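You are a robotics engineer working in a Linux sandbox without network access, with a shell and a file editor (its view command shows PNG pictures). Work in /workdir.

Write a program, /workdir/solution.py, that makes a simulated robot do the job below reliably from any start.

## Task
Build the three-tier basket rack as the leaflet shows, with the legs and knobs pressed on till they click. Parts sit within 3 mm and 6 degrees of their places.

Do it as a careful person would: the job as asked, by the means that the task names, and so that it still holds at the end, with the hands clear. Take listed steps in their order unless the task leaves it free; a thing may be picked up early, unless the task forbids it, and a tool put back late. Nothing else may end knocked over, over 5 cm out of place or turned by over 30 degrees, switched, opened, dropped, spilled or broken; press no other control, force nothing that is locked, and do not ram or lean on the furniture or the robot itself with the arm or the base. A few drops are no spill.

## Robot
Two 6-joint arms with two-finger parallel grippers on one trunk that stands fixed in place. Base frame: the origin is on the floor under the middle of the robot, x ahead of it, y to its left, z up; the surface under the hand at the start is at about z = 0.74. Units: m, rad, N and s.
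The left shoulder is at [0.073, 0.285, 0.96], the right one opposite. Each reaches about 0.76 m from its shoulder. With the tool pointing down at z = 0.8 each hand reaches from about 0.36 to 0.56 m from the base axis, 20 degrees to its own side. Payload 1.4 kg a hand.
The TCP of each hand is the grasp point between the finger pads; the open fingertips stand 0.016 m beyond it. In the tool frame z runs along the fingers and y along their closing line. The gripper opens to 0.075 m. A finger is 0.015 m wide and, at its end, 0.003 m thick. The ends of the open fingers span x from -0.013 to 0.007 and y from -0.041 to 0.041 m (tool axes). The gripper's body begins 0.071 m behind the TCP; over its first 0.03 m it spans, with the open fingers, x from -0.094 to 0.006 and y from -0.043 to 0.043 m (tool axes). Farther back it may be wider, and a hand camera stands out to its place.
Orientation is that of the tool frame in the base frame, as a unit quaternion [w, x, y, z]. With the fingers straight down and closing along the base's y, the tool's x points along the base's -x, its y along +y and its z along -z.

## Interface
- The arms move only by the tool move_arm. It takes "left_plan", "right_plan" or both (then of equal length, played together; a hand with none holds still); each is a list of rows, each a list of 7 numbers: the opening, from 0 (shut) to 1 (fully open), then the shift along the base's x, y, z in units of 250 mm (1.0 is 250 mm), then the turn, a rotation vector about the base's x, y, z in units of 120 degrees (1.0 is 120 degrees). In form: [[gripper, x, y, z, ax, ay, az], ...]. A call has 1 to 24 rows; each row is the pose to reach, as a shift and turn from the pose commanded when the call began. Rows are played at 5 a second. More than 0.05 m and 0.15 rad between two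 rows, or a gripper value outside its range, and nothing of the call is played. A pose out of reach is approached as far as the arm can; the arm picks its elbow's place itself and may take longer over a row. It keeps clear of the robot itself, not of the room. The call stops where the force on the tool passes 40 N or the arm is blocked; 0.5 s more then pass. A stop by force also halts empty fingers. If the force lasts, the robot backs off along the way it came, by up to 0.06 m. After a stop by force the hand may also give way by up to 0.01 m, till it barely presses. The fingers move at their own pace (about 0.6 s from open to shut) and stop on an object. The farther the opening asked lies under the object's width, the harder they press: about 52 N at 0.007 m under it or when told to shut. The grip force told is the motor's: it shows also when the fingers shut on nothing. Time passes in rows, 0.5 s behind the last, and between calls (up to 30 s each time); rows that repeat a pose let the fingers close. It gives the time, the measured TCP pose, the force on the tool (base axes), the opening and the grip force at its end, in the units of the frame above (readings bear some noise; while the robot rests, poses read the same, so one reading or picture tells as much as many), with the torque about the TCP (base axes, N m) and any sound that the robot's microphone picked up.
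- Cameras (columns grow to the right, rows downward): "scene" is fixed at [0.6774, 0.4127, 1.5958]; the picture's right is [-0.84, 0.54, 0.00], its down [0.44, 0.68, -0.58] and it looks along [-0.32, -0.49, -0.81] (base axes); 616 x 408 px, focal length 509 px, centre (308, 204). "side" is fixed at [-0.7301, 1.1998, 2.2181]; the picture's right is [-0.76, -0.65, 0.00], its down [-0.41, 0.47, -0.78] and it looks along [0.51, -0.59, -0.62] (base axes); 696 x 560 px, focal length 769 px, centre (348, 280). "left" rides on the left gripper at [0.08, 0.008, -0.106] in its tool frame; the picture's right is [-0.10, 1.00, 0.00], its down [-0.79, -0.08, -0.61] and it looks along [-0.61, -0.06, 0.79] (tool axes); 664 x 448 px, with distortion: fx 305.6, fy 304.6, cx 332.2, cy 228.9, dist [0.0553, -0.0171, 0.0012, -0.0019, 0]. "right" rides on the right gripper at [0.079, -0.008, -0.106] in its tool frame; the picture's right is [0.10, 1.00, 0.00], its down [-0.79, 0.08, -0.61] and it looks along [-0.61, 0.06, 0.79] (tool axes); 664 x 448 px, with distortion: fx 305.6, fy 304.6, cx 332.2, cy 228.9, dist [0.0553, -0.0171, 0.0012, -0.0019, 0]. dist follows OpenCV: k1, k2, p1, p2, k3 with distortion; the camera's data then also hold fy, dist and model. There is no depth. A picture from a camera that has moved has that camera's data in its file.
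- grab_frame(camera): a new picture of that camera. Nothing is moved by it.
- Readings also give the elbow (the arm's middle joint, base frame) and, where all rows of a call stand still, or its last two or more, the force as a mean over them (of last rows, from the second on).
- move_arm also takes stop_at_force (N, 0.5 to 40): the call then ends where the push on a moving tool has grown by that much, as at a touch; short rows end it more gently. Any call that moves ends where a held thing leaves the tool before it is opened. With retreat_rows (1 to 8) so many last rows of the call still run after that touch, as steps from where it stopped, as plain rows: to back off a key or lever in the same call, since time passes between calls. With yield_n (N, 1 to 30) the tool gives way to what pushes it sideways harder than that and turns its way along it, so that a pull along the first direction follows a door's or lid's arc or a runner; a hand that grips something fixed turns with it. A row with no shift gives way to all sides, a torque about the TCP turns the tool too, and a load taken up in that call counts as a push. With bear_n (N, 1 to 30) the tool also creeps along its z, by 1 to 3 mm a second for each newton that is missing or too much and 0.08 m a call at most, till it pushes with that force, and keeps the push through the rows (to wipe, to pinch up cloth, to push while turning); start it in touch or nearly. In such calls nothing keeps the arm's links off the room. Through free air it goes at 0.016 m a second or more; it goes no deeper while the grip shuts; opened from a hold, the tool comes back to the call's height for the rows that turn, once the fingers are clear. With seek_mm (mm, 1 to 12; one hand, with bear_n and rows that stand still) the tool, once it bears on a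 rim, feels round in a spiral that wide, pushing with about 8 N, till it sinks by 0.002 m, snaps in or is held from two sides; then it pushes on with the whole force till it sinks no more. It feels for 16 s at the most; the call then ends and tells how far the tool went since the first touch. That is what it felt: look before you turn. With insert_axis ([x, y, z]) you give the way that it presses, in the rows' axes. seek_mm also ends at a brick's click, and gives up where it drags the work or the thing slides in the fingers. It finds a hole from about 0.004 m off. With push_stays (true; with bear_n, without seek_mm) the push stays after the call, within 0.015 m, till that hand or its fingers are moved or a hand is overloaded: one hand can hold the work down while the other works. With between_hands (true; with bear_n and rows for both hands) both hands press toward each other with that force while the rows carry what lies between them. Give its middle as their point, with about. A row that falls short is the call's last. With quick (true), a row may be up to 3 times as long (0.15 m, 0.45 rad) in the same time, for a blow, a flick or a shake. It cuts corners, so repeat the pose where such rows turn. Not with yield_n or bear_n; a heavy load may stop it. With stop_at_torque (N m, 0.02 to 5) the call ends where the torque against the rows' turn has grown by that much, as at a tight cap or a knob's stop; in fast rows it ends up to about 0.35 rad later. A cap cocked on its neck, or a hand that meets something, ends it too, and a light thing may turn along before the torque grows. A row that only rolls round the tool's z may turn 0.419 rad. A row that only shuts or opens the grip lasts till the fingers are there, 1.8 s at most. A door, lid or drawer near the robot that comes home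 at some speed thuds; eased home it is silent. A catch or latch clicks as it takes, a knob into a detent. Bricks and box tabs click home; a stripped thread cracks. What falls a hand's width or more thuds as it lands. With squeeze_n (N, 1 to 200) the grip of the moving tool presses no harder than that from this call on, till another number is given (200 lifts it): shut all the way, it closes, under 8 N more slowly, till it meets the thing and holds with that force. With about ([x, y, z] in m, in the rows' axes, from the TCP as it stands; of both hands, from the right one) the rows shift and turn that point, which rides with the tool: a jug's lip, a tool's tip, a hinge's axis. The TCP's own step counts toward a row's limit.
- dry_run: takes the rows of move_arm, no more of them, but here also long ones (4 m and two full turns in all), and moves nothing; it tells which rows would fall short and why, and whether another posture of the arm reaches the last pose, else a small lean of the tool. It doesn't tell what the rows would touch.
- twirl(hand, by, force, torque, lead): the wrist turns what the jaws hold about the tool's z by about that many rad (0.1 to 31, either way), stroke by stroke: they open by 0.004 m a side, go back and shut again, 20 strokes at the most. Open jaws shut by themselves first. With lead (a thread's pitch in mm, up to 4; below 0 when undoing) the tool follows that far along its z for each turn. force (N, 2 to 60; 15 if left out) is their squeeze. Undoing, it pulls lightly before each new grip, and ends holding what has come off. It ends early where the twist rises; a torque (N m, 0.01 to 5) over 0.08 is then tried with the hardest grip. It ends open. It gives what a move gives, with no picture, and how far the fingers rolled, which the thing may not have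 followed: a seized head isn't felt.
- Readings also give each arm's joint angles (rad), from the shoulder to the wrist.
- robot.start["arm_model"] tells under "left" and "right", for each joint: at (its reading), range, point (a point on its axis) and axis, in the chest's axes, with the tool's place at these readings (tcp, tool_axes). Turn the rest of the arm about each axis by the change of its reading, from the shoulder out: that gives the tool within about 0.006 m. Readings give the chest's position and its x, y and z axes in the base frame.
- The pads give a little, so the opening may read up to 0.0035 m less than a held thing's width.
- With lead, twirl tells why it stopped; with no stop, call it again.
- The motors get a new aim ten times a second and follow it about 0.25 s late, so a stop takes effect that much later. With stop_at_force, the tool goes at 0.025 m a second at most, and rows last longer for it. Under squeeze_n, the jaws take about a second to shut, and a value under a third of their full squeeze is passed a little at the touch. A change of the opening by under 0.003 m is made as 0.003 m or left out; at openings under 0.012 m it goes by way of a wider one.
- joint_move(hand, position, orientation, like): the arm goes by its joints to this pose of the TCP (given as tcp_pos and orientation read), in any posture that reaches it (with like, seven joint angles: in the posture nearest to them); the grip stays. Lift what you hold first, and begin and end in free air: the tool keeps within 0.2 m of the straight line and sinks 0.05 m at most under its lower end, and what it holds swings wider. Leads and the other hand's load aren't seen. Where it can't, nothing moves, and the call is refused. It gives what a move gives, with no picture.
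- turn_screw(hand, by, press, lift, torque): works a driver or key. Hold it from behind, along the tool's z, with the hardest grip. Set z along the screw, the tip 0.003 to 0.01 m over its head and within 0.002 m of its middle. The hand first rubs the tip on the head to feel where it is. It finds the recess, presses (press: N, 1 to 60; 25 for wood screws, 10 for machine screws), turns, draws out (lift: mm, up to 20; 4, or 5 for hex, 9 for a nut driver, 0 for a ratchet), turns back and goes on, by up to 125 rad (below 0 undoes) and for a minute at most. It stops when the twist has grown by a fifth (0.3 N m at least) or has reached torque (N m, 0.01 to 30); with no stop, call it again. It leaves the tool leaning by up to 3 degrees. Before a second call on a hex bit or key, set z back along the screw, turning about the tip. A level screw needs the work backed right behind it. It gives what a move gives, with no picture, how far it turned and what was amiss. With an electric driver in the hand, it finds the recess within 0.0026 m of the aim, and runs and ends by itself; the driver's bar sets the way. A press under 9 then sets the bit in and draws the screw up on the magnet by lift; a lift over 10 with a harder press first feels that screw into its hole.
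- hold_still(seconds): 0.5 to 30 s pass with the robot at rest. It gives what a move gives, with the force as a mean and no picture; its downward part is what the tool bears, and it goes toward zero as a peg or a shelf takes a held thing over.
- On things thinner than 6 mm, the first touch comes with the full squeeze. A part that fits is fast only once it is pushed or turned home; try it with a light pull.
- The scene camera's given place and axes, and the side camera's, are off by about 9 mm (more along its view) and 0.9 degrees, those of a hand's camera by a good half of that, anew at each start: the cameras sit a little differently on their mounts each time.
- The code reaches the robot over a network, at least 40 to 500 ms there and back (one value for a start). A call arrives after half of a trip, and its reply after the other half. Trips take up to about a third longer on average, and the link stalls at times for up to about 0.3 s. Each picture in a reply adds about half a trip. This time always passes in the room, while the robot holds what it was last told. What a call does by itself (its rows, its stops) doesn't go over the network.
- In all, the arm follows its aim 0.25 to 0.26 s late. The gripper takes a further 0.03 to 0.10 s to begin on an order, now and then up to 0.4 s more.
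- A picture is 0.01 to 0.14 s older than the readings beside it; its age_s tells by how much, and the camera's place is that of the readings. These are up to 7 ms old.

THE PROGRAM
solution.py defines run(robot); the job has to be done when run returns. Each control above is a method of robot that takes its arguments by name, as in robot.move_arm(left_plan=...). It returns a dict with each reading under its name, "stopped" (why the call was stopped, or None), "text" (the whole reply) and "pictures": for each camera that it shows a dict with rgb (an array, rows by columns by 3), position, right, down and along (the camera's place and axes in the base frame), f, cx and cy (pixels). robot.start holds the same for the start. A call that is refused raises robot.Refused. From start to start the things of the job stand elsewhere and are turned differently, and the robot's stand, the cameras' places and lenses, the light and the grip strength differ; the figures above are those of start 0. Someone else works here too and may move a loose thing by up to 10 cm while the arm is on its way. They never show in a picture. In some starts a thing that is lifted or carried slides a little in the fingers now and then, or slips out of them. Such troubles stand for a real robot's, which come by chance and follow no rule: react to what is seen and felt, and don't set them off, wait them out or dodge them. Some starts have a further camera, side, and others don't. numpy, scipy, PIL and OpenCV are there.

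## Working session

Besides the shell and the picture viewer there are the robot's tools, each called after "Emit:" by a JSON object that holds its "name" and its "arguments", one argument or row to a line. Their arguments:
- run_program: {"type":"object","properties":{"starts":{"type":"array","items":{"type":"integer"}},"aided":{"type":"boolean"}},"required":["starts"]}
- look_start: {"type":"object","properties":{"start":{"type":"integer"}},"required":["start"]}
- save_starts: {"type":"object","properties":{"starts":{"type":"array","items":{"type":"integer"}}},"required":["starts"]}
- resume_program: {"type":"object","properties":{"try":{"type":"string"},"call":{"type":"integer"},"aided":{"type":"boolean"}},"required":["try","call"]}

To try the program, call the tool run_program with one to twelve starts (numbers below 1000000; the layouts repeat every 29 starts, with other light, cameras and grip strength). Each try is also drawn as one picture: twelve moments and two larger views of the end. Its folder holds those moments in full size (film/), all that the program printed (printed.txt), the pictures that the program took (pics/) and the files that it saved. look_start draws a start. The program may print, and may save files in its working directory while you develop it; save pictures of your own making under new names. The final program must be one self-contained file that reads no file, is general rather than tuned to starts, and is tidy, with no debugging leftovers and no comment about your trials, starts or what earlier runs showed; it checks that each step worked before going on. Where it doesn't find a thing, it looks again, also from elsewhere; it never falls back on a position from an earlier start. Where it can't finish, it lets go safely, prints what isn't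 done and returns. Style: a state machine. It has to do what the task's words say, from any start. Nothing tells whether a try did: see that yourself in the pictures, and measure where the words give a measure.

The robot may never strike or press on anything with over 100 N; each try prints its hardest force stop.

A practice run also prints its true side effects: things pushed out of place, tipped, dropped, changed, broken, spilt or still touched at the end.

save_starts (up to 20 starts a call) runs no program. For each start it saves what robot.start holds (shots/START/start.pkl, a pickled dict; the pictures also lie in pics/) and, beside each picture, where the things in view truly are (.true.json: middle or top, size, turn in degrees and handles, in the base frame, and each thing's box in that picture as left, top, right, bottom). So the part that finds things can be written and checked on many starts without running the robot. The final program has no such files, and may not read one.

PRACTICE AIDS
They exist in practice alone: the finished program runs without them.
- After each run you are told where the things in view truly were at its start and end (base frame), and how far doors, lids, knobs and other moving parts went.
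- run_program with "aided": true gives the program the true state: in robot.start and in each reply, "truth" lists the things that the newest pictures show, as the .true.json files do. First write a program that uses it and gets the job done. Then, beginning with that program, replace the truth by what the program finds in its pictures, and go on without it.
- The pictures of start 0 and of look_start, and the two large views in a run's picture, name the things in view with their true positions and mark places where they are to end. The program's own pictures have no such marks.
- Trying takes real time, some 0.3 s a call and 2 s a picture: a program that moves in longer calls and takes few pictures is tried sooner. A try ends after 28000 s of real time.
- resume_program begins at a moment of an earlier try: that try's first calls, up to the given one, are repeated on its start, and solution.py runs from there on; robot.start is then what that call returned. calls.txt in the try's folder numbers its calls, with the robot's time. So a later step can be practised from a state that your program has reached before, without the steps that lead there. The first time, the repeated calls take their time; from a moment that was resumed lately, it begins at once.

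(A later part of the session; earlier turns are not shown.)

```bash
cd /workdir && cat src/i_plan.py src/h_world.py
```

```text
# ---------------------------------------------------------------- planning

STANDOFF = 0.045
CAMERA = np.array([0.08, 0, -0.106])
RANDOM = np.random.default_rng(1)


class Stance:
    """An arm with a grasp on a part: the part's pose, the arm's angles, how much this is disliked, the part or seat
    that it is at, and angles that it passes on its way in and out."""

    def __init__(self, arm, grasp, place, q, cost, sweep=()):
        self.arm, self.grasp, self.place, self.q, self.cost = arm, grasp, place, q, cost
        self.tool = place @ grasp.tool
        self.at, self.sweep = None, np.array([q, *sweep])

    def balls(self):
        centres, radii = self.arm.balls(self.sweep, self.grasp.opening)
        return centres.reshape(-1, 3), np.tile(radii, len(centres))

    def clearance(self, shape, place):
        centres, radii = self.balls()
        return (shape.distance(apply(inv(place), centres)) - radii).min()


class Stroke(Stance):
    """The shut fingers come down on the far side of a part and rake it nearer. The tool goes through four poses."""

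    def __init__(self, arm, part, tools, sweep, cost):
        super().__init__(arm, Grasp(inv(part.world()) @ tools[1], 0, 0), part.world(), sweep[1], cost, sweep)
        self.tools = tools
        self.raked = apply(pose(tools[2, :3, 3] - tools[1, :3, 3] + 5 * MM * EZ) @ part.world(), part.kind.skin)

    def balls(self):
        centres, radii = super().balls()
        return np.vstack([centres, self.raked]), np.append(radii, np.zeros(len(self.raked)))


class Plan:
    """How a part gets to a goal: taken up, perhaps given to the other hand and received there, and put in place.
    A plan with no put is a stroke."""

    def __init__(self, take, put=None, give=None, receive=None):
        self.take, self.put, self.give, self.receive = take, put, give, receive
        self.cost = take.cost + (put.cost if put else 0) + (1.5 + give.cost + receive.cost if give else 0)


def backed(tools, distance):
    return tools @ pose(-distance * EZ)


def raised(tools, height):
    return pose(height * EZ) @ tools


def strain(q, slack):
    """How much a posture is disliked."""
    return 0.04 / np.maximum(slack, 0.02) + 0.15 * q[..., 4] ** 2 + 0.04 * q[..., 5] ** 2


class Planner:
    def __init__(self, world):
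        self.world = world
        self.pairs = {}

    def stances(self, arm, grasps, places, rise, skip, mating=False, press=0.0):
        """For each grasp that the arm can take on a part, and raise it with, the best stance. The places are poses of
        the part that look alike. When mating, the camera must see under the part; press is a force to be exerted."""
        tools = places[None] @ np.array([grasp.tool for grasp in grasps])[:, None]
        which, spin = np.nonzero(tools[..., 2, 2] < -0.45)
        tools = tools[which, spin]
        q, slack = arm.solve(tools)
        ok = slack > 0.1
        which, spin, tools, q, slack = (a[ok] for a in (which, spin, tools, q, slack))
        up, up_slack = arm.solve(raised(tools, rise))
        back, back_slack = arm.solve(backed(tools, STANDOFF))
        slack = np.minimum(slack, np.minimum(up_slack, back_slack) + 0.06)
        if press:
            slack = np.minimum(slack, arm.slack(q + arm.pushing(q, places[0, :3, 3], -press * EZ)) + 0.1)
        cost = strain(q, slack) + 1.5 * (1 + tools[:, 2, 2]) + np.array([grasp.cost for grasp in grasps])[which]
        if mating:
            sight = unit(tools[:, :3, 3] + tools[:, :3, :3] @ CAMERA - tools[:, :3, 3] + 0.04 * EZ)
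            cost += np.maximum(sight[:, 2] - 0.8, 0) * 8 + np.maximum(0.4 - slack, 0) * 4
        order = [k for k in np.argsort(cost) if slack[k] > 0.1]
        queues, best = {}, {}
        for k in order:
            queues.setdefault(which[k], []).append(k)
        parked = arm.other.balls(arm.other.parking, OPEN)
        for rank in (0, 1, 3, 6, 10):
            chosen = np.array([queue[rank] for j, queue in queues.items()
                               if len(queue) > rank and (j not in best or cost[queue[rank]] + 0.15 < best[j].cost)], int)
            openings, room = np.array([grasps[j].opening for j in which[chosen]]), np.full(len(chosen), 0.02)
            for angles, spare in ((q, 0), ((2 * q + back) / 3, 1 * MM), (back, 6 * MM), (up, 1 * MM)):
                ok = room > 1.5 * MM
                if ok.any():
                    balls = arm.balls(angles[chosen[ok]], openings[ok])
                    room[ok] = np.minimum(room[ok], self.world.room(*balls, skip, parked, 0.02 + spare) - spare)
            for k, clear in zip(chosen, room):
                total = cost[k] + 1.2 * MM / max(clear, MM) - 0.03
                if clear > 1.5 * MM and total < (best[which[k]].cost if which[k] in best else np.inf):
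                    best[which[k]] = Stance(arm, grasps[which[k]], places[spin[k]], q[k], total, (back[k], up[k]))
        return sorted(best.values(), key=lambda stance: stance.cost)

    def strokes(self, arm, part, skip):
        """The strokes with which an arm can rake a part toward its foot."""
        middle, top = part.middle() * [1, 1, 0], apply(part.world(), part.shape.corners)[:, 2].max()
        outward, line = unit((middle - arm.foot) * [1, 1, 0]), np.arange(-part.shape.radius, part.shape.radius, MM)
        depths = part.shape.distance(apply(inv(part.world()), middle + (top - 3 * MM) * EZ + line[:, None] * outward))
        ridge = line[depths < max(depths.min(), 0) + MM]
        beyond, tilt, roll, pull = (grid.ravel() for grid in np.meshgrid(
            np.linspace(ridge[0] + 12 * MM, ridge[-1] + 18 * MM, 6), np.arange(20, 70, 3) * DEG,
            np.array([-100, -90, -70, -35, 0, 35, 70, 90, 100]) * DEG, [0.06, 0.035]))
        axes = turns(math.atan2(outward[1], outward[0]), 2) @ turns(math.pi - tilt, 1) @ turns(roll, 2)
        bottoms = gripper_balls(poses(np.zeros(3), axes), 0.0)[..., 2] - HAND[:, 3]
        low = max(top - 0.025, TABLE + 4 * MM)
        points = middle + beyond[:, None] * outward - 14 * MM * axes[..., 2] * [1, 1, 0] + (low - bottoms.min(1))[:, None] * EZ
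        lift, back = (top + 0.015 - low) * EZ, pull[:, None] * outward
        tools = poses(np.stack([points + lift, points, points - back, points - back + lift], 1), axes[:, None])
        q, slack = arm.solve(tools)
        spare = bottoms[:, HAND[:, 2] < -0.025].min(1) - bottoms.min(1)
        cost = 4 + 1.5 * tilt + 20 * np.minimum(beyond.max() - beyond, 0.03) - 25 * pull + 0.3 * strain(q[:, 1], slack.min(1))
        order = [k for k in np.argsort(cost) if slack[k].min() > 0.04 and spare[k] > 5 * MM]
        parked, found = arm.other.balls(arm.other.parking, OPEN), []
        for k in order[:20] + order[20::len(order) // 30 + 1]:
            stroke = Stroke(arm, part, tools[k], q[k], cost[k])
            if self.world.room(*stroke.balls(), skip, parked) > 2 * MM:
                found.append(stroke)
        return found

    def connect(self, kind, takes, puts, skip, passing=True):
        """The best plan from any of the takes to any of the puts."""
        direct = [Plan(take, put) for take in takes for put in puts if take.grasp is put.grasp and take.arm is put.arm]
        best = min(direct, key=lambda plan: plan.cost, default=None)
        for arm in self.world.arms if passing else ():
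            gives = [take for take in takes if take.arm is arm][:45]
            receives = [put for put in puts if put.arm is not arm][:30]
            if gives and receives:
                best = self.hand_over(kind, gives, receives, skip, best)
        return best

    def meetings(self, kind, first, second):
        """The poses, in the first hand's axes, at which a second hand can take a part from it, and how tight they are."""
        if (first, second) not in self.pairs:
            tools = inv(first.tool) @ kind.spins[::3 if kind.fold > 2 else 1] @ second.tool
            room = np.full(len(tools), FAR)
            for giver_back, opening, taker_back in ((0, first.opening, 0), (0, first.width, 0.015), (0.015, first.opening, 0)):
                ok = room > 3 * MM
                if ok.any():
                    giver = gripper_balls(pose(-giver_back * EZ), opening)
                    taker = gripper_balls(backed(tools[ok], taker_back), second.opening)
                    gaps = ball_room(taker.reshape(-1, 3), giver, HAND[:, 3]).reshape(ok.sum(), -1) - HAND[:, 3]
                    room[ok] = np.minimum(room[ok], gaps.min(1))
            self.pairs[first, second] = [(tool, 4 * MM / clear) for tool, clear in zip(tools, room) if clear > 3 * MM]
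        return self.pairs[first, second]

    def offers(self, arm, skip):
        """Tool poses at which an arm may hold something out to the other one, with their angles and costs."""
        n = 2500
        points = RANDOM.uniform([0.27, -0.2, 0.83], [0.46, 0.2, 1.08], (n, 3))
        azimuth = np.arctan2(points[:, 1] - arm.foot[1], points[:, 0] - arm.foot[0])
        tilt, swing, roll = RANDOM.uniform([-10, -50, -105], [85, 50, 105], (n, 3)).T * DEG
        tools = poses(points, turns(azimuth, 2) @ turns(math.pi - tilt, 1) @ turns(swing, 0) @ turns(roll, 2))
        q, slack = arm.solve(tools)
        slack = np.minimum(slack, arm.solve(backed(tools, STANDOFF))[1] + 0.06)
        cost = strain(q, slack) + 4 * (points[:, 2] - 0.83) + 8 * np.maximum(0.33 - points[:, 0], 0)
        for body in self.world.standing():
            if body.kind is BASKET and body not in skip:
                local = np.abs(apply(inv(body.world()), points))
                cost += 0.7 * ((local[:, 0] < 0.125) & (local[:, 1] < 0.095))
        best = [k for k in np.argsort(cost) if slack[k] > 0.15][:1200]
        ok = self.world.room(*arm.balls(q[best], 0.04), skip) > 0.025
        return tools[best][ok], q[best][ok], cost[best][ok]

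    def hand_over(self, kind, takes, puts, skip, best):
        """A plan by way of the other hand, if there is one that beats the best so far."""
        giver, taker = takes[0].arm, puts[0].arm
        pairs = sorted(((take, put) for take in takes for put in puts), key=lambda pair: pair[0].cost + pair[1].cost)
        offers, budget = None, 500
        for take, put in pairs:
            base = take.cost + put.cost + 1.5
            if budget < 0 or (best and base + 1.2 > best.cost):
                break
            for relative, tightness in self.meetings(kind, take.grasp, put.grasp):
                tools, qs, costs = offers = offers or self.offers(giver, skip)
                budget -= 4 if best else 1
                likely = np.flatnonzero(tools[:, 2, :3] @ relative[:3, 2] < 0.1)
                q, slack = taker.solve(tools[likely] @ relative)
                back, back_slack = taker.solve(backed(tools[likely] @ relative, STANDOFF))
                slack = np.minimum(slack, back_slack + 0.06)
                extra = strain(q, slack) + tightness
                total = np.where(slack > 0.15, base + costs[likely] + extra, np.inf)
                for k in np.argsort(total)[:3]:
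                    if total[k] >= (best.cost if best else np.inf):
                        break
                    place = tools[likely[k]] @ inv(take.grasp.tool)
                    holding = giver.balls(qs[likely[k]], take.grasp.width, apply(inv(take.grasp.tool), kind.skin))
                    coming = taker.balls(np.array([q[k], back[k]]), put.grasp.opening)
                    bare = giver.balls(qs[likely[k]], take.grasp.width)
                    if (self.world.room(*holding, skip) > 0.025 and self.world.room(*coming, skip).min() > 0.02
                            and self.world.room(*coming, skip, bare).min() > 3 * MM):
                        received = tools[likely[k]] @ relative @ inv(put.grasp.tool)
                        best = Plan(take, put, Stance(giver, take.grasp, place, qs[likely[k]], costs[likely[k]]),
                                    Stance(taker, put.grasp, received, q[k], extra[k]))
                        break
        return best

    def lifted(self, arm, q, height):
        """Angles that hold the tool higher, and nearer to the arm's foot if they must."""
        tool = arm.tool(q)
        inward = unit((arm.foot - tool[:3, 3]) * [1, 1, 0])
        for pull in (0, 0.25, 0.5, 1):
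            angles, slack = arm.solve(pose(height * (EZ + pull * inward)) @ tool)
            if slack > 0.04:
                return angles
        return q - [0, 2 * height, 0, 0, 0, 0]

    def route(self, arm, goal, opening, skip=(), margin=0.02):
        """Angles that lead the arm and its load to the goal with room to spare, or None."""
        start, load = arm.q, arm.load()
        other = arm.other.balls(arm.other.q, arm.other.opening, arm.other.load())
        tips, radii = arm.balls(np.array([start, goal]), opening, load)
        ends = self.world.room(tips, radii, skip, other) - 1.5 * MM

        def clear(corners):
            centres = arm.balls(spaced(corners, 0.03), opening, load)[0]
            gone, left = (np.linalg.norm(centres[:, :8] - tip[:8], axis=2).max(1) for tip in tips)
            needed = np.minimum(margin, np.minimum(ends[0] + 0.15 * gone, ends[1] + 0.15 * left))
            return (self.world.room(centres, radii, skip, other) >= needed).all()

        def exits(q):
            return ([[]] + [[self.lifted(arm, q, height)] for height in (0.04, 0.08, 0.14, 0.22)]
                    + [[self.lifted(arm, q, 0.03), self.lifted(arm, q, height)] for height in (0.1, 0.2)]
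                    + [[angles] for angles, slack in zip(*arm.solve(np.array([backed(arm.tool(q), d) for d in (0.05, 0.1)])))
                       if slack > 0.04])

        outs = [[start] + way for way in exits(start) if not way or clear([start] + way)]
        ins = [way[::-1] + [goal] for way in exits(goal) if not way or clear(way[::-1] + [goal])]
        options = sorted((a + b for a in outs for b in ins), key=length_of)
        for corners in options[:30]:
            if clear(corners):
                return corners
        return self.wander(arm, outs, ins, clear) or (self.route(arm, goal, opening, skip, 0.008) if margin > 0.01 else None)

    @staticmethod
    def wander(arm, outs, ins, clear):
        """Grow ways at random from both ends of a route till two of them meet, and cut the corners that aren't needed."""
        ends = np.array([outs[0][0], ins[0][-1], arm.parking])
        low = np.maximum(ends.min(0) - [0.4, 0.6, 0.3, 0.6, 0.4, 0.4], arm.limits[:, 0] + 0.1)
        high = np.minimum(ends.max(0) + 0.4, arm.limits[:, 1] - 0.1)
        trees = [list(outs), [way[::-1] for way in ins]]
        for turn in range(300):
            aim, reached = RANDOM.uniform(low, high), []
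            for tree in trees[::(-1) ** turn]:
                way = min(tree, key=lambda way: length_of([way[-1], aim]))
                if not reached:
                    aim = way[-1] + (aim - way[-1]) * min(RANDOM.uniform(0.08, 0.6) / length_of([way[-1], aim]), 1)
                if abs(aim[4]) > 1.25 or aim[2] < 0.3 or not clear([way[-1], aim]):
                    break
                reached.append(way + [aim])
                tree.append(reached[-1])
            if len(reached) == 2:
                corners = trees[0][-1] + trees[1][-1][-2::-1]
                for k in range(len(corners) - 2, 0, -1):
                    if clear([corners[k - 1], corners[k + 1]]):
                        del corners[k]
                return corners
        return None


LEVERS = np.array([1.0, 1.0, 0.8, 0.55, 0.45, 0.35])


def length_of(corners):
    return np.linalg.norm(np.diff(corners, axis=0) * LEVERS, axis=1).sum()


def spaced(corners, step):
    """Angles along a path of corners, at most a step apart."""
    path = [np.asarray(corners[0])]
    for a, b in zip(corners, corners[1:]):
        n = int(length_of([a, b]) / step) + 1
        path += [a + (b - a) * (k + 1) / n for k in range(n)]


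# ---------------------------------------------------------------- what is known of the bench

CELL = 0.01
CELLS = np.stack(np.meshgrid(*(np.arange(low, high + CELL / 2, CELL) for low, high in zip(BENCH_LOW, BENCH_HIGH)),
                             TABLE + CELL * np.arange(19), indexing="ij"), -1)
FAR = 0.04
WALL = 0.015


class World:
    """The parts found so far, the bench's near and right edges (a wall stands just beyond the right one), and the space
    over the bench that no camera has yet seen to be empty."""

    def __init__(self, arms):
        self.arms = arms
        self.parts, self.ghosts = [], []
        self.unknown = np.ones(CELLS.shape[:3], bool)
        self.cleanness = np.zeros(CELLS.shape[:2])
        self.near, self.right = 0.385, -0.48
        self.field = None

    def bodies(self):
        return [body for part in self.parts for body in [part] + part.contents]

    def standing(self):
        """The bodies that no hand holds."""
        return [body for body in self.bodies() if all(body is not arm.held for arm in self.arms)]

    def remove(self, part):
        for group in [self.parts] + [other.contents for other in self.parts]:
            if part in group:
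                group.remove(part)

    def carve(self, view):
        """Whatever lies between the camera and the bench or a known part is empty."""
        bench, known = (view.likeness("bench") > 0).astype(np.uint8), np.zeros(view.open.shape, np.uint8)
        for body in self.standing():
            if body.middle()[2] < TABLE + 0.06:
                known |= cv2.dilate(view.silhouette(body.shape, body.world()), disc(3))
        plain = cv2.morphologyEx(bench | (view.likeness("yellow") > 0), cv2.MORPH_OPEN, disc(2))
        plain = cv2.morphologyEx(plain | known, cv2.MORPH_CLOSE, disc(4))
        ok, at, _ = self.steeply_seen(view, CELLS[self.unknown])
        ok[ok] = plain[at] > 0
        self.unknown[self.unknown] = ~ok
        self.field = None
        ok, at, ranges = self.steeply_seen(view, CELLS[:, :, 0])
        to_dirt = cv2.distanceTransform(bench | known | (view.open == 0), cv2.DIST_L2, 3)[at] * ranges / view.focus[0]
        votes = np.where(to_dirt < 0.7 * CELL, -1.5, np.where(known[at], 0.2, 1)) * np.minimum(0.35 / ranges, 1) ** 2
        self.cleanness[ok] = np.clip(self.cleanness[ok] + votes, -1, 1.4)
        top = ndimage.binary_opening(~self.unknown[:, :, 0] & (self.cleanness > 0), np.ones((3, 3)))
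        self.near = min([0.385] + list(CELLS[top.sum(1) > 14, 0, 0, 0] - CELL))
        self.right = min([-0.48] + list(CELLS[0, top.sum(0) > 6, 0, 1] - CELL))

    @staticmethod
    def steeply_seen(view, points):
        """Which points a picture shows from above, and their pixels and ranges."""
        eye = view.world()[:3, 3]
        pixels, ok = view.shown(apply(inv(view.world()), points))
        ranges = np.linalg.norm(points - eye, axis=-1)
        ok &= eye[2] - points[..., 2] > 0.35 * ranges
        return ok, tuple(pixels[ok].round().astype(int).T[::-1]), ranges[ok]

    def foreign(self, points):
        """How far points lie from anything unknown that stands on the bench."""
        if self.field is None:
            solid = np.logical_and.accumulate(self.unknown, 2)
            solid[..., :2] &= solid[..., 2:3]
            solid = ndimage.binary_opening(solid, np.ones((2, 2, 1)))
            solid[(CELLS[..., 0] < self.near + 0.025) | (CELLS[..., 1] < self.right + 0.025)] = False
            padded = np.pad(solid, ((10, 10), (10, 10), (0, 10)))
            self.field = (ndimage.distance_transform_edt(~padded) - ndimage.distance_transform_edt(padded)) * CELL
        index = (points - CELLS[0, 0, 0]) / CELL + [10, 10, 0]
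        return ndimage.map_coordinates(self.field, index.T, order=1, mode="nearest") - 0.4 * CELL

    @staticmethod
    def under(points):
        """The index of the bench's cell under each point."""
        index = np.clip(((points[..., :2] - BENCH_LOW) / CELL).round().astype(int), 0, np.array(CELLS.shape[:2]) - 1)
        return index[..., 0], index[..., 1]

    def bare(self, points):
        """Whether the bench has been seen under each point."""
        return ~self.unknown[:, :, 0][self.under(points)]

    def clean(self, points):
        """Whether not even a thin thing, such as a cable, lies under each point."""
        return self.cleanness[self.under(points)] > 0

    def room(self, centres, radii, skip=(), other=None, far=FAR):
        """For each set of balls, how far it is from touching anything or the other balls, up to far."""
        sets = centres.reshape(-1, len(radii), 3)
        rooms = np.minimum((np.minimum(sets[..., 2] - TABLE, sets[..., 1] - self.right + WALL) - radii).min(1), far)
        clear = rooms > -5 * MM
        if clear.any():
            points, sizes = sets[clear].reshape(-1, 3), np.tile(radii, clear.sum())
            room = np.minimum(self.foreign(points) - sizes, np.repeat(rooms[clear], len(radii)))
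            lows, highs = (np.ascontiguousarray(points.T) + sign * (sizes + np.maximum(room, 0)) for sign in (-1, 1))
            near = (lows[0] < TRUNK.high[0] + 5 * MM) & (sizes < 0.053)
            room[near] = np.minimum(room[near], TRUNK.distance(points[near]) - sizes[near] - 5 * MM)
            for body in self.standing() + self.ghosts:
                if body not in skip:
                    place = body.world()
                    middle, half = apply(place, body.shape.middle), np.abs(place[:3, :3]) @ (body.shape.high - body.shape.low) / 2
                    near = np.flatnonzero(((lows < (middle + half)[:, None]) & (highs > (middle - half)[:, None])).all(0))
                    if len(near):
                        room[near] = np.minimum(room[near], body.shape.distance(apply(inv(place), points[near])) - sizes[near])
            if other:
                room = np.minimum(room, ball_room(points, *other, far + radii.max()) - sizes)
            rooms[clear] = room.reshape(-1, len(radii)).min(1)
        return rooms.reshape(centres.shape[:-2])


def ball_room(points, centres, radii, far=0.1):
    """How far each point lies outside all of these balls, up to far."""
    room, reach = np.full(len(points), far), far + radii[:, None]
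    near = np.arange(len(points))
    for axis, (low, high) in enumerate(zip((centres - reach).min(0), (centres + reach).max(0))):
        near = near[(points[near, axis] > low) & (points[near, axis] < high)]
    for chunk in np.array_split(near, len(near) // 4000 + 1):
        room[chunk] = np.minimum((cdist(points[chunk], centres) - radii).min(1), far)
    return room
```

```bash
cd /workdir && cat src/k_scout.py src/j_rig.py
```

```text
# ---------------------------------------------------------------- looking for the parts

SURE = 0.2


def overlap(first, second):
    """Whether two parts can't both be where they seem to be."""
    depth = -first.shape.distance(apply(inv(first.world()) @ second.world(), second.kind.skin)).min()
    return depth > 2.5 * MM or first.kind is second.kind and np.linalg.norm(first.middle() - second.middle()) < 0.4 * first.shape.radius


class Scout:
    """Keeps the world's list of parts true to the pictures."""

    def __init__(self, rig, world, mover):
        self.rig, self.world, self.mover = rig, world, mover
        self.spots = CELLS[3:-6:2, 4:-4:2, 0].reshape(-1, 3)
        self.unseen = np.where(self.spots[:, 1] < 0.42, 1.0, 0.2)

    def of(self, kind, colour):
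        """The parts of a kind, the surest first."""
        return sorted((part for part in self.world.bodies() if part.kind is kind and part.colour == colour),
                      key=lambda part: -part.trust())

    def missing(self):
        return [(kind, colour) for kind, colour, count in KIT
                if sum(part.trust() >= SURE for part in self.of(kind, colour)) < count]

    def observe(self, view, fitted=None):
        """Follow, drop and add loose parts by what a picture shows; one may have been fitted to it already."""
        doubts = []
        for part in [part for part in self.world.parts if part.parent is None and not part.built and part is not fitted]:
            seen = self.follow(view, part)
            if seen.shown > 0.5 and seen.score < 0.8:
                doubts.append((part, seen))
        lacking = self.missing()
        for kind, colour, count in KIT:
            doubted = [(part, seen) for part, seen in doubts if part.kind is kind and part.colour == colour]
            if not doubted and ((kind, colour) not in lacking or kind is DIVIDER and (HOLDER, "wood") in lacking):
                continue
            known = [body for part in self.world.parts if all(part is not d for d, _ in doubted)
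                     for body in [part] + part.contents]
            for new in find(view, kind, colour, known):
                old = next((d for d in doubted if overlap(d[0], new)), None)
                if old:
                    doubted.remove(old)
                    if new.score > old[1].score + 0.03:
                        old[0].place = new.place
                    old[0].credit(new.score)
                elif self.plausible(new):
                    new.credit(new.score)
                    self.world.parts.append(new)
            for part, seen in doubted:
                if seen.score < 0.45:
                    self.world.remove(part)
            for extra in self.of(kind, colour)[count + (count > 1):]:
                self.world.remove(extra)
        self.world.carve(view)

    def follow(self, view, part):
        """Fit a known part to a picture, and keep the fit if it is good and from about as near as the last."""
        others, before = self.world.bodies(), part.place
        seen = Evidence(view, part, others)
        if seen.shown < 0.12:
            return seen
        seen = settle(view, part, others, {part: loose(0.004, 0.08)}, (7, 3))
        distance = np.linalg.norm(part.middle() - view.world()[:3, 3]) / max(seen.shown, 0.1) ** 0.5
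        moved = np.linalg.norm(part.place[:3, 3] - before[:3, 3]) > 0.01 * (1 + distance)
        if (seen.score > 0.6 or seen.edges > 0.75) and (distance < 1.3 * part.distance or moved and seen.score > 0.8):
            part.place, part.distance = part.kind.level(part.place, before), distance
        else:
            part.place = before
        if seen.shown > 0.5 and seen.score >= 0.8:
            part.credit(seen.score)
        return seen

    def plausible(self, part):
        """Whether a new part lies on the bench, about within reach and clear of the others."""
        return (apply(part.place, part.kind.skin)[:, 0].min() > BENCH_LOW[0] - 0.01
                and min(np.linalg.norm((part.middle() - arm.foot)[:2]) for arm in self.rig.arms) < 0.68 + part.shape.radius
                and not any(overlap(body, part) for body in self.world.standing()))

    def viewpoint(self, arm, points, weights, count=300, heights=(0.88, 1.02)):
        """Angles from which a hand's camera sees much of these points, nearby and from above."""
        centre = points[RANDOM.choice(len(points), count, p=weights / weights.sum())]
        azimuth = np.arctan2(centre[:, 1] - arm.foot[1], centre[:, 0] - arm.foot[0])
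        tilt, swing, roll = RANDOM.uniform([-15, -35, -90], [45, 35, 90], (count, 3)).T * DEG
        axes = turns(azimuth, 2) @ turns(math.pi - tilt, 1) @ turns(swing, 0) @ turns(roll, 2)
        sight = axes @ unit(np.array([-0.3, 0, 1]))
        drop = RANDOM.uniform(*heights, count) + 0.1 - centre[:, 2]
        eyes = centre + sight * (drop / np.minimum(sight[:, 2], -0.3))[:, None] + RANDOM.normal(0, 0.02, (count, 3))
        tools = poses(eyes - axes @ CAMERA, axes)
        q, slack = arm.solve(tools)
        ok = (slack > 0.1) & (sight[:, 2] < -0.6)
        if ok.any():
            ok[ok] = self.world.room(*arm.balls(q[ok], OPEN), other=arm.other.balls(arm.other.parking, OPEN)) > 0.03
        gains = []
        for camera in tools[ok] @ arm.mount:
            seen = apply(inv(camera), points)
            x, y = (seen[:, :2] / np.maximum(seen[:, 2:], 1e-3)).T
            shown = (np.abs(x) < 0.95) & (y > -0.66) & (y < 0.12)
            gains.append((weights * shown / np.maximum(np.linalg.norm(seen, axis=1), 0.3) ** 2).sum())
        return [q[ok][k] for k in np.argsort(gains)[::-1][:4]]

    def visit(self, arm, viewpoints):
        """A picture from the first of these viewpoints that the arm can get to, fixed in the base frame."""
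        for q in viewpoints:
            if self.mover.reach(arm, q, OPEN, shake=0.75):
                view = self.rig.look(arm)
                view.attach(None)
                return view
        return None

    def note(self, view):
        """Mark the spots of the bench that a picture showed well."""
        pixels, ok = view.shown(apply(inv(view.world()), self.spots))
        eye = view.world()[:3, 3]
        ok &= np.linalg.norm(self.spots - eye, axis=1) < 0.5
        for body in self.world.standing():
            into = inv(body.world())
            ok[ok] = np.isinf(body.shape.hit(apply(into, eye), (self.spots[ok] - eye) @ into[:3, :3].T))
        self.unseen[ok] *= 0.1

    def survey(self):
        """Look at the baskets from both hands to learn the arms' faults, and find the parts in these pictures."""
        self.world.carve(self.rig.overlook("scene"))
        for arm in self.rig.arms[::-1]:
            self.mover.park(arm)
        fixed = [self.rig.overlook(camera) for camera in ("scene", "side") if camera in self.rig.robot.start["pictures"]]
        wide = loose(0.02, 0.2, 0.012, 0.05)
        for view in fixed:
            self.world.carve(view)
        rough = [part for kind, colour, _ in KIT[:3] for part in find(fixed[0], kind, colour, [], rests=kind.rests[:1], free=wide)[:1]]
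        corners = np.array([apply(part.place, corner) for part in rough for corner in POSTS]).reshape(-1, 3)
        shots, sightings, unknown = [], [], np.where(self.world.clean(self.spots), 0.4, 1.5)
        for arm in self.rig.arms:
            count, weights = 0, np.where(np.linalg.norm(corners - arm.foot, axis=1) < 0.78, 25.0, 0.1)
            for _ in range(8):
                near = np.linalg.norm(self.spots - arm.foot, axis=1) < 0.7
                view = self.visit(arm, self.viewpoint(arm, np.vstack([self.spots, corners]),
                                                      np.append(self.unseen * near * unknown + 1e-3, weights), 120))
                if view:
                    shots.append((arm, arm.q, view))
                    self.note(view)
                    weights[view.shown(apply(inv(view.place), corners))[1]] *= 0.7
                    found = self.sightings(arm, view, wide)
                    sightings += found
                    count += bool(found)
                if count == 4:
                    break
        if not sightings:
            raise Trouble("no basket can be seen")
        for colour, place in calibrate(self.rig.arms, sightings).items():
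            self.world.parts.append(Part(BASKET, colour, place))
            self.world.parts[-1].credit(1.0)
        self.world.unknown[:], self.world.cleanness[:] = True, 0
        for camera, view in zip(list(self.rig.cameras), fixed):
            Fit([view], {view: [0.012] * 3 + [0.02] * 3}, self.world.parts, reach=20)
            self.rig.cameras[camera] = view.place
        for arm, q, view in shots:
            view.place = arm.tool(q) @ arm.mount
            self.observe(view)
        for view in fixed:
            self.world.carve(view)
        for arm in self.rig.arms:
            arm.update()

    @staticmethod
    def sightings(arm, view, free):
        found = []
        for kind, colour, _ in KIT[:3]:
            for part in find(view, kind, colour, [], rests=kind.rests[:1], free=free, least=0.76)[:1]:
                fit = Fit([view], {part: 2 * free}, [part], reach=3)
                turn = np.kron(np.eye(2), arm.node.place[:3, :3].T)
                found.append((arm, arm.q, colour, inv(arm.node.place) @ part.place, turn @ fit.spread(part) @ turn.T))
        return found

    def focus(self, arm, part, least=0.6):
        """Find a part anew from close by, and by it how high the hand is."""
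        whole, view = part.parent if isinstance(part.parent, Part) else part, self.rig.look(arm)
        free = {whole: loose(4 * MM, 4 * DEG, 0.01 * MM, 0.01 * DEG), arm.node: loose(0.01 * MM, 0.01 * DEG, 3 * MM, 0.5 * DEG)}
        priors = whole.place, arm.node.place
        seen = settle(view, whole, self.world.bodies(), free, (7, 3, NUDGES, 20, 30))
        log("focus", part.kind.name, f"shown {seen.shown:.2f} score {seen.score:.2f} edges {seen.edges:.2f}", gap(whole.place, priors[0]) * S6, gap(arm.node.place, priors[1]) * S6)
        show(view, [whole] + whole.contents, self.world.bodies())
        if max(seen.score, seen.edges) < least:
            whole.place, arm.node.place = priors
            self.observe(view)
            self.doubt(whole)
            raise Trouble(f"the {whole.kind.name} can't be made out where it was")
        whole.place, whole.distance = whole.kind.level(whole.place, priors[0]), 0.2
        arm.trim = arm.node.place @ inv(arm.tool(arm.q))
        self.observe(view, whole)
        if part is not whole and (seen := Evidence(view, part, self.world.bodies())).score < least and seen.edges < 0.8:
            raise Trouble(f"the {part.kind.name} can't be made out in its holder")

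    def doubt(self, part):
        """Have the next search look for a part again, first where it was."""
        part.credits = 0.0
        self.unseen += 30 * np.exp(-(np.linalg.norm((self.spots - part.middle())[:, :2], axis=1) / 0.1) ** 2)

    def forget(self, part):
        self.doubt(part)
        self.world.remove(part)

    def face(self, arm, body):
        """A picture of a body from some place over it."""
        points = apply(body.world(), body.kind.skin)
        return self.visit(arm, self.viewpoint(arm, points, np.ones(len(points)), heights=points[:, 2].max() + np.array([0.03, 0.17])))

    def refind(self, seat):
        """Find the rack anew by the basket on this seat, its top one."""
        site, free = seat.chain()[-1], [arm for arm in self.rig.arms if not arm.held]
        for attempt in range(5):
            view = self.face(free[attempt % len(free)], seat.part) if attempt else self.rig.overlook("scene")
            found = view and find(view, BASKET, seat.colour, [], BASKET.rests[:1], least=0.62, level=seat.world()[2, 3])
            if found:
                shift = BASKET.nearest_spin(found[0].place, seat.world()) @ inv(seat.world())
                log("refound", attempt, found[0].score, gap(shift @ site.place, site.place) * S6)
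                site.place = BASKET.level(shift @ site.place, site.place)
                return
        raise Trouble("the rack can't be found")

    def search(self):
        """Take one more picture of where the bench has been seen least."""
        unknown = np.where(self.world.clean(self.spots), 0.2, 1)
        wants = [self.unseen * unknown * (np.linalg.norm(self.spots - arm.foot, axis=1) < 0.76) for arm in self.rig.arms]
        arm, weights = max(zip(self.rig.arms, wants), key=lambda pair: pair[1].sum() * RANDOM.uniform(0.5, 1))
        view = self.visit(arm, self.viewpoint(arm, self.spots, weights + 1e-9))
        if view:
            self.observe(view)
            self.note(view)
        self.unseen *= 0.9
        self.unseen += 0.002


# ---------------------------------------------------------------- talking to the robot

SHAKE = np.array([9, 25, -22, 24, 16, 14]) * 1e-3


class Trouble(Exception):
    """A step didn't go as planned."""


class Lost(Trouble):
    """The rack isn't where it was."""


class Stopped(Trouble):
    """A move ended early."""


class Slipped(Trouble):
    """A part has left the fingers."""

    def __init__(self, arm):
        super().__init__(f"the {arm.held.kind.name} has slipped out of the {arm.side} hand")
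        self.arm, self.part = arm, arm.held


class Rig:
    """The two arms and the cameras. The joints are springs with friction, so the motors are told to aim beyond where
    a joint should go, and are shaken to rest where it must be exact."""

    def __init__(self, robot):
        self.robot = robot
        self.arms = [Arm(side, robot.start) for side in ("left", "right")]
        self.cameras = {}
        self.tables = {}
        self.clicks = 0
        for arm, other in zip(self.arms, self.arms[::-1]):
            arm.other = other
            picture = robot.start["pictures"][arm.side]
            view = View(picture, inv(arm.reading) @ camera_pose(picture), arm.node)
            Fit([view], {view: [4.5 * MM] * 3 + [0.006] * 3}, arm.fingers(), reach=30)
            arm.mount = view.place

    def play(self, arm, aims, opening=None):
        """Have the motors aim at these angles, one after the other."""
        arm.opening = min(arm.opening if opening is None else opening, OPEN)
        rows = [arm.aim]
        for aim in aims:
            step = gap(arm.commanded(aim), arm.commanded(rows[-1]))
            n = int(max(np.linalg.norm(step[:3]) / 0.048, np.linalg.norm(step[3:]) / 0.145)) + 1
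            rows += list(np.linspace(rows[-1], aim, n + 1)[1:])
        rows = rows[1:]
        while rows:
            start = arm.commanded(arm.aim)
            steps = [gap(tool, start) for tool in arm.commanded(np.array(rows[:24]))]
            count = next((k for k, step in enumerate(steps) if np.linalg.norm(step[3:]) > 2.0), len(steps))
            plan = [[arm.opening / OPEN] + list(step[:3] / 0.25) + list(step[3:] / (120 * DEG)) for step in steps[:count]]
            try:
                reply = self.robot.move_arm(**{arm.side + "_plan": [[float(x) for x in row] for row in plan]})
            except self.robot.Refused as refusal:
                raise Trouble(f"a move was refused: {refusal}")
            arm.aim, rows = rows[count - 1], rows[count:]
            self.hear(reply)
            if reply["stopped"]:
                arm.aim, arm.adrift = arm.q, True
            for each in self.arms:
                if each.held and each.width < 0.4 * each.grasp.width:
                    slip, each.held, each.sag = Slipped(each), None, SAG
                    raise slip
            if reply["stopped"]:
                raise Stopped(f"the {arm.side} arm was stopped: {reply['stopped']}")

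    def hear(self, reply):
        for arm in self.arms:
            arm.read(reply)
            arm.update()
        self.clicks += sum(str(reply.get("heard")).count(sound) for sound in ("click", "snap"))

    @staticmethod
    def paced(arm, corners):
        """Angles along a path of corners, as far apart as the rows may be, with a soft start and end."""
        path = [corners[0]]
        for a, b in zip(corners, corners[1:]):
            tools = arm.commanded(np.linspace(a, b, 7))
            steps = np.array([gap(*pair) for pair in zip(tools, tools[1:])])
            rows = 6 * max(np.linalg.norm(steps[:, :3], axis=1).max() / 0.04, np.linalg.norm(steps[:, 3:], axis=1).max() / 0.13)
            path += list(np.linspace(a, b, int(rows) + 2)[1:])
        if length_of(path[-2:]) > 0.035:
            path.insert(-1, 0.3 * path[-2] + 0.7 * path[-1])
        if length_of(path[:2]) > 0.035 and arm.held:
            path.insert(1, 0.7 * path[0] + 0.3 * path[1])

    def draw(self, arm, path, opening, shake):
        """Draw the joints along a path against their friction; with shake, end by shaking them to rest."""
        aims, lead = [], np.zeros(6)
        for q, step in zip(path[1:], np.diff(path, axis=0)):
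            way = np.clip(step / 0.003, -1, 1)
            lead = way + (1 - np.abs(way)) * lead
            aims.append(q + lead * arm.friction(q))
        swing = SHAKE + arm.friction(path[-1]) - FRICTION
        aims += [path[-1] + swing * size * (-1) ** k for k, size in enumerate(np.arange(shake, 0.01, -0.125))]
        self.play(arm, np.array(aims + [path[-1]] * (shake > 0)) - arm.sag, opening)

    def move(self, arm, corners, opening=None, shake=0.0):
        """Go along a path of corners. If the arm is stopped, it goes back a little along the way it came."""
        path = self.paced(arm, [arm.q] + list(corners))
        try:
            self.draw(arm, path, opening, shake)
        except Stopped:
            reached = np.linalg.norm((path - arm.q) * LEVERS, axis=1).argmin()
            way = [q for q in path[:reached + 1][::-1] if length_of([q, arm.q]) < 0.15]
            self.draw(arm, self.paced(arm, [arm.q] + way + [arm.q] * (not way)), None, 0.5)
            raise
        if arm.adrift and shake > 0.7 and not (arm.held and arm.held.kind is BASKET):
            arm.aim, arm.adrift = arm.q - arm.sag, False
        if shake >= 1:  # DEV
            log("  sag", (arm.q - arm.aim) * 1e3, "miss", arm.jacobian(arm.q)[:3] @ (arm.q - path[-1]) * 1e3)

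    def push(self, arm, q, point, force, shake=0.0):
        """From these angles, push with a force at a point of the held part and ease off."""
        lean = arm.pushing(q, point, force)
        shares = [(0.3, 0), (0.65, 0), (1, 1), (1, -1), (1, 0.7), (1, -0.4), (0.5, 0), (0.2, 0), (0.04, 0), (0.04, 0)]
        self.play(arm, [q - arm.sag + lean * share + SHAKE * shake * size for share, size in shares])

    def grip(self, arm, opening):
        self.play(arm, [arm.aim] * 2, opening)

    def picture(self, camera):
        return self.robot.grab_frame(camera=camera)["pictures"][camera]

    def toned(self, view, camera):
        colour = view.table_colour()
        if colour is not None:
            self.tables[camera] = colour.astype(np.float32)
        view.table = self.tables.get(camera, view.table)
        return view

    def look(self, arm):
        """A picture from a hand's camera, with the robot left out."""
        view = View(self.picture(arm.side), arm.mount, arm.node)
        view.cover(arm.gripper() + arm.other.gripper(), 2)
        centres, radii = arm.other.balls(arm.other.q, arm.other.width)
        view.cover_balls(centres[radii > 0.014], radii[radii > 0.014])
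        return self.toned(view, arm.side)

    def overlook(self, camera):
        """A picture from a fixed camera, with the arms left out."""
        picture = self.picture(camera)
        view = View(picture, self.cameras.setdefault(camera, camera_pose(picture)))
        for arm in self.arms:
            centres, radii = arm.balls(arm.q, arm.width)
            view.cover_balls(centres, radii + 0.015)
        return self.toned(view, camera)


class Mover:
    """Moves an arm through free air, with the other one out of its way."""

    def __init__(self, rig, planner):
        self.rig, self.planner = rig, planner

    def reach(self, arm, q, opening=None, skip=(), shake=0.0):
        """Go to these angles by any free way, and say whether there was one."""
        if not arm.other.held and q is not arm.parking:
            self.park(arm.other)
        corners = self.planner.route(arm, q, arm.width if opening is None else max(opening, arm.width), skip)
        if corners:
            self.rig.move(arm, corners[1:], opening, shake)
        return bool(corners)

    def travel(self, arm, q, opening=None, skip=(), shake=0.0):
        if not self.reach(arm, q, opening, skip, shake):
            raise Trouble(f"the {arm.side} arm finds no free way")

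    def park(self, arm):
        if length_of([arm.q, arm.parking]) > 0.08:
            self.travel(arm, arm.parking)

    def glide(self, arm, *tools, shake=0.0, step=10 * MM):
        """Take the tool in straight lines through poses nearby."""
        path = []
        for start, end in zip((arm.node.place,) + tools, tools):
            way = gap(end, start)
            count = int(np.linalg.norm(way * [1, 1, 1, 0.1, 0.1, 0.1]) / step) + 1
            path += [arm.angles(nudge(start, way * (k + 1) / count)) for k in range(count)]
        self.rig.move(arm, path, shake=shake)
```

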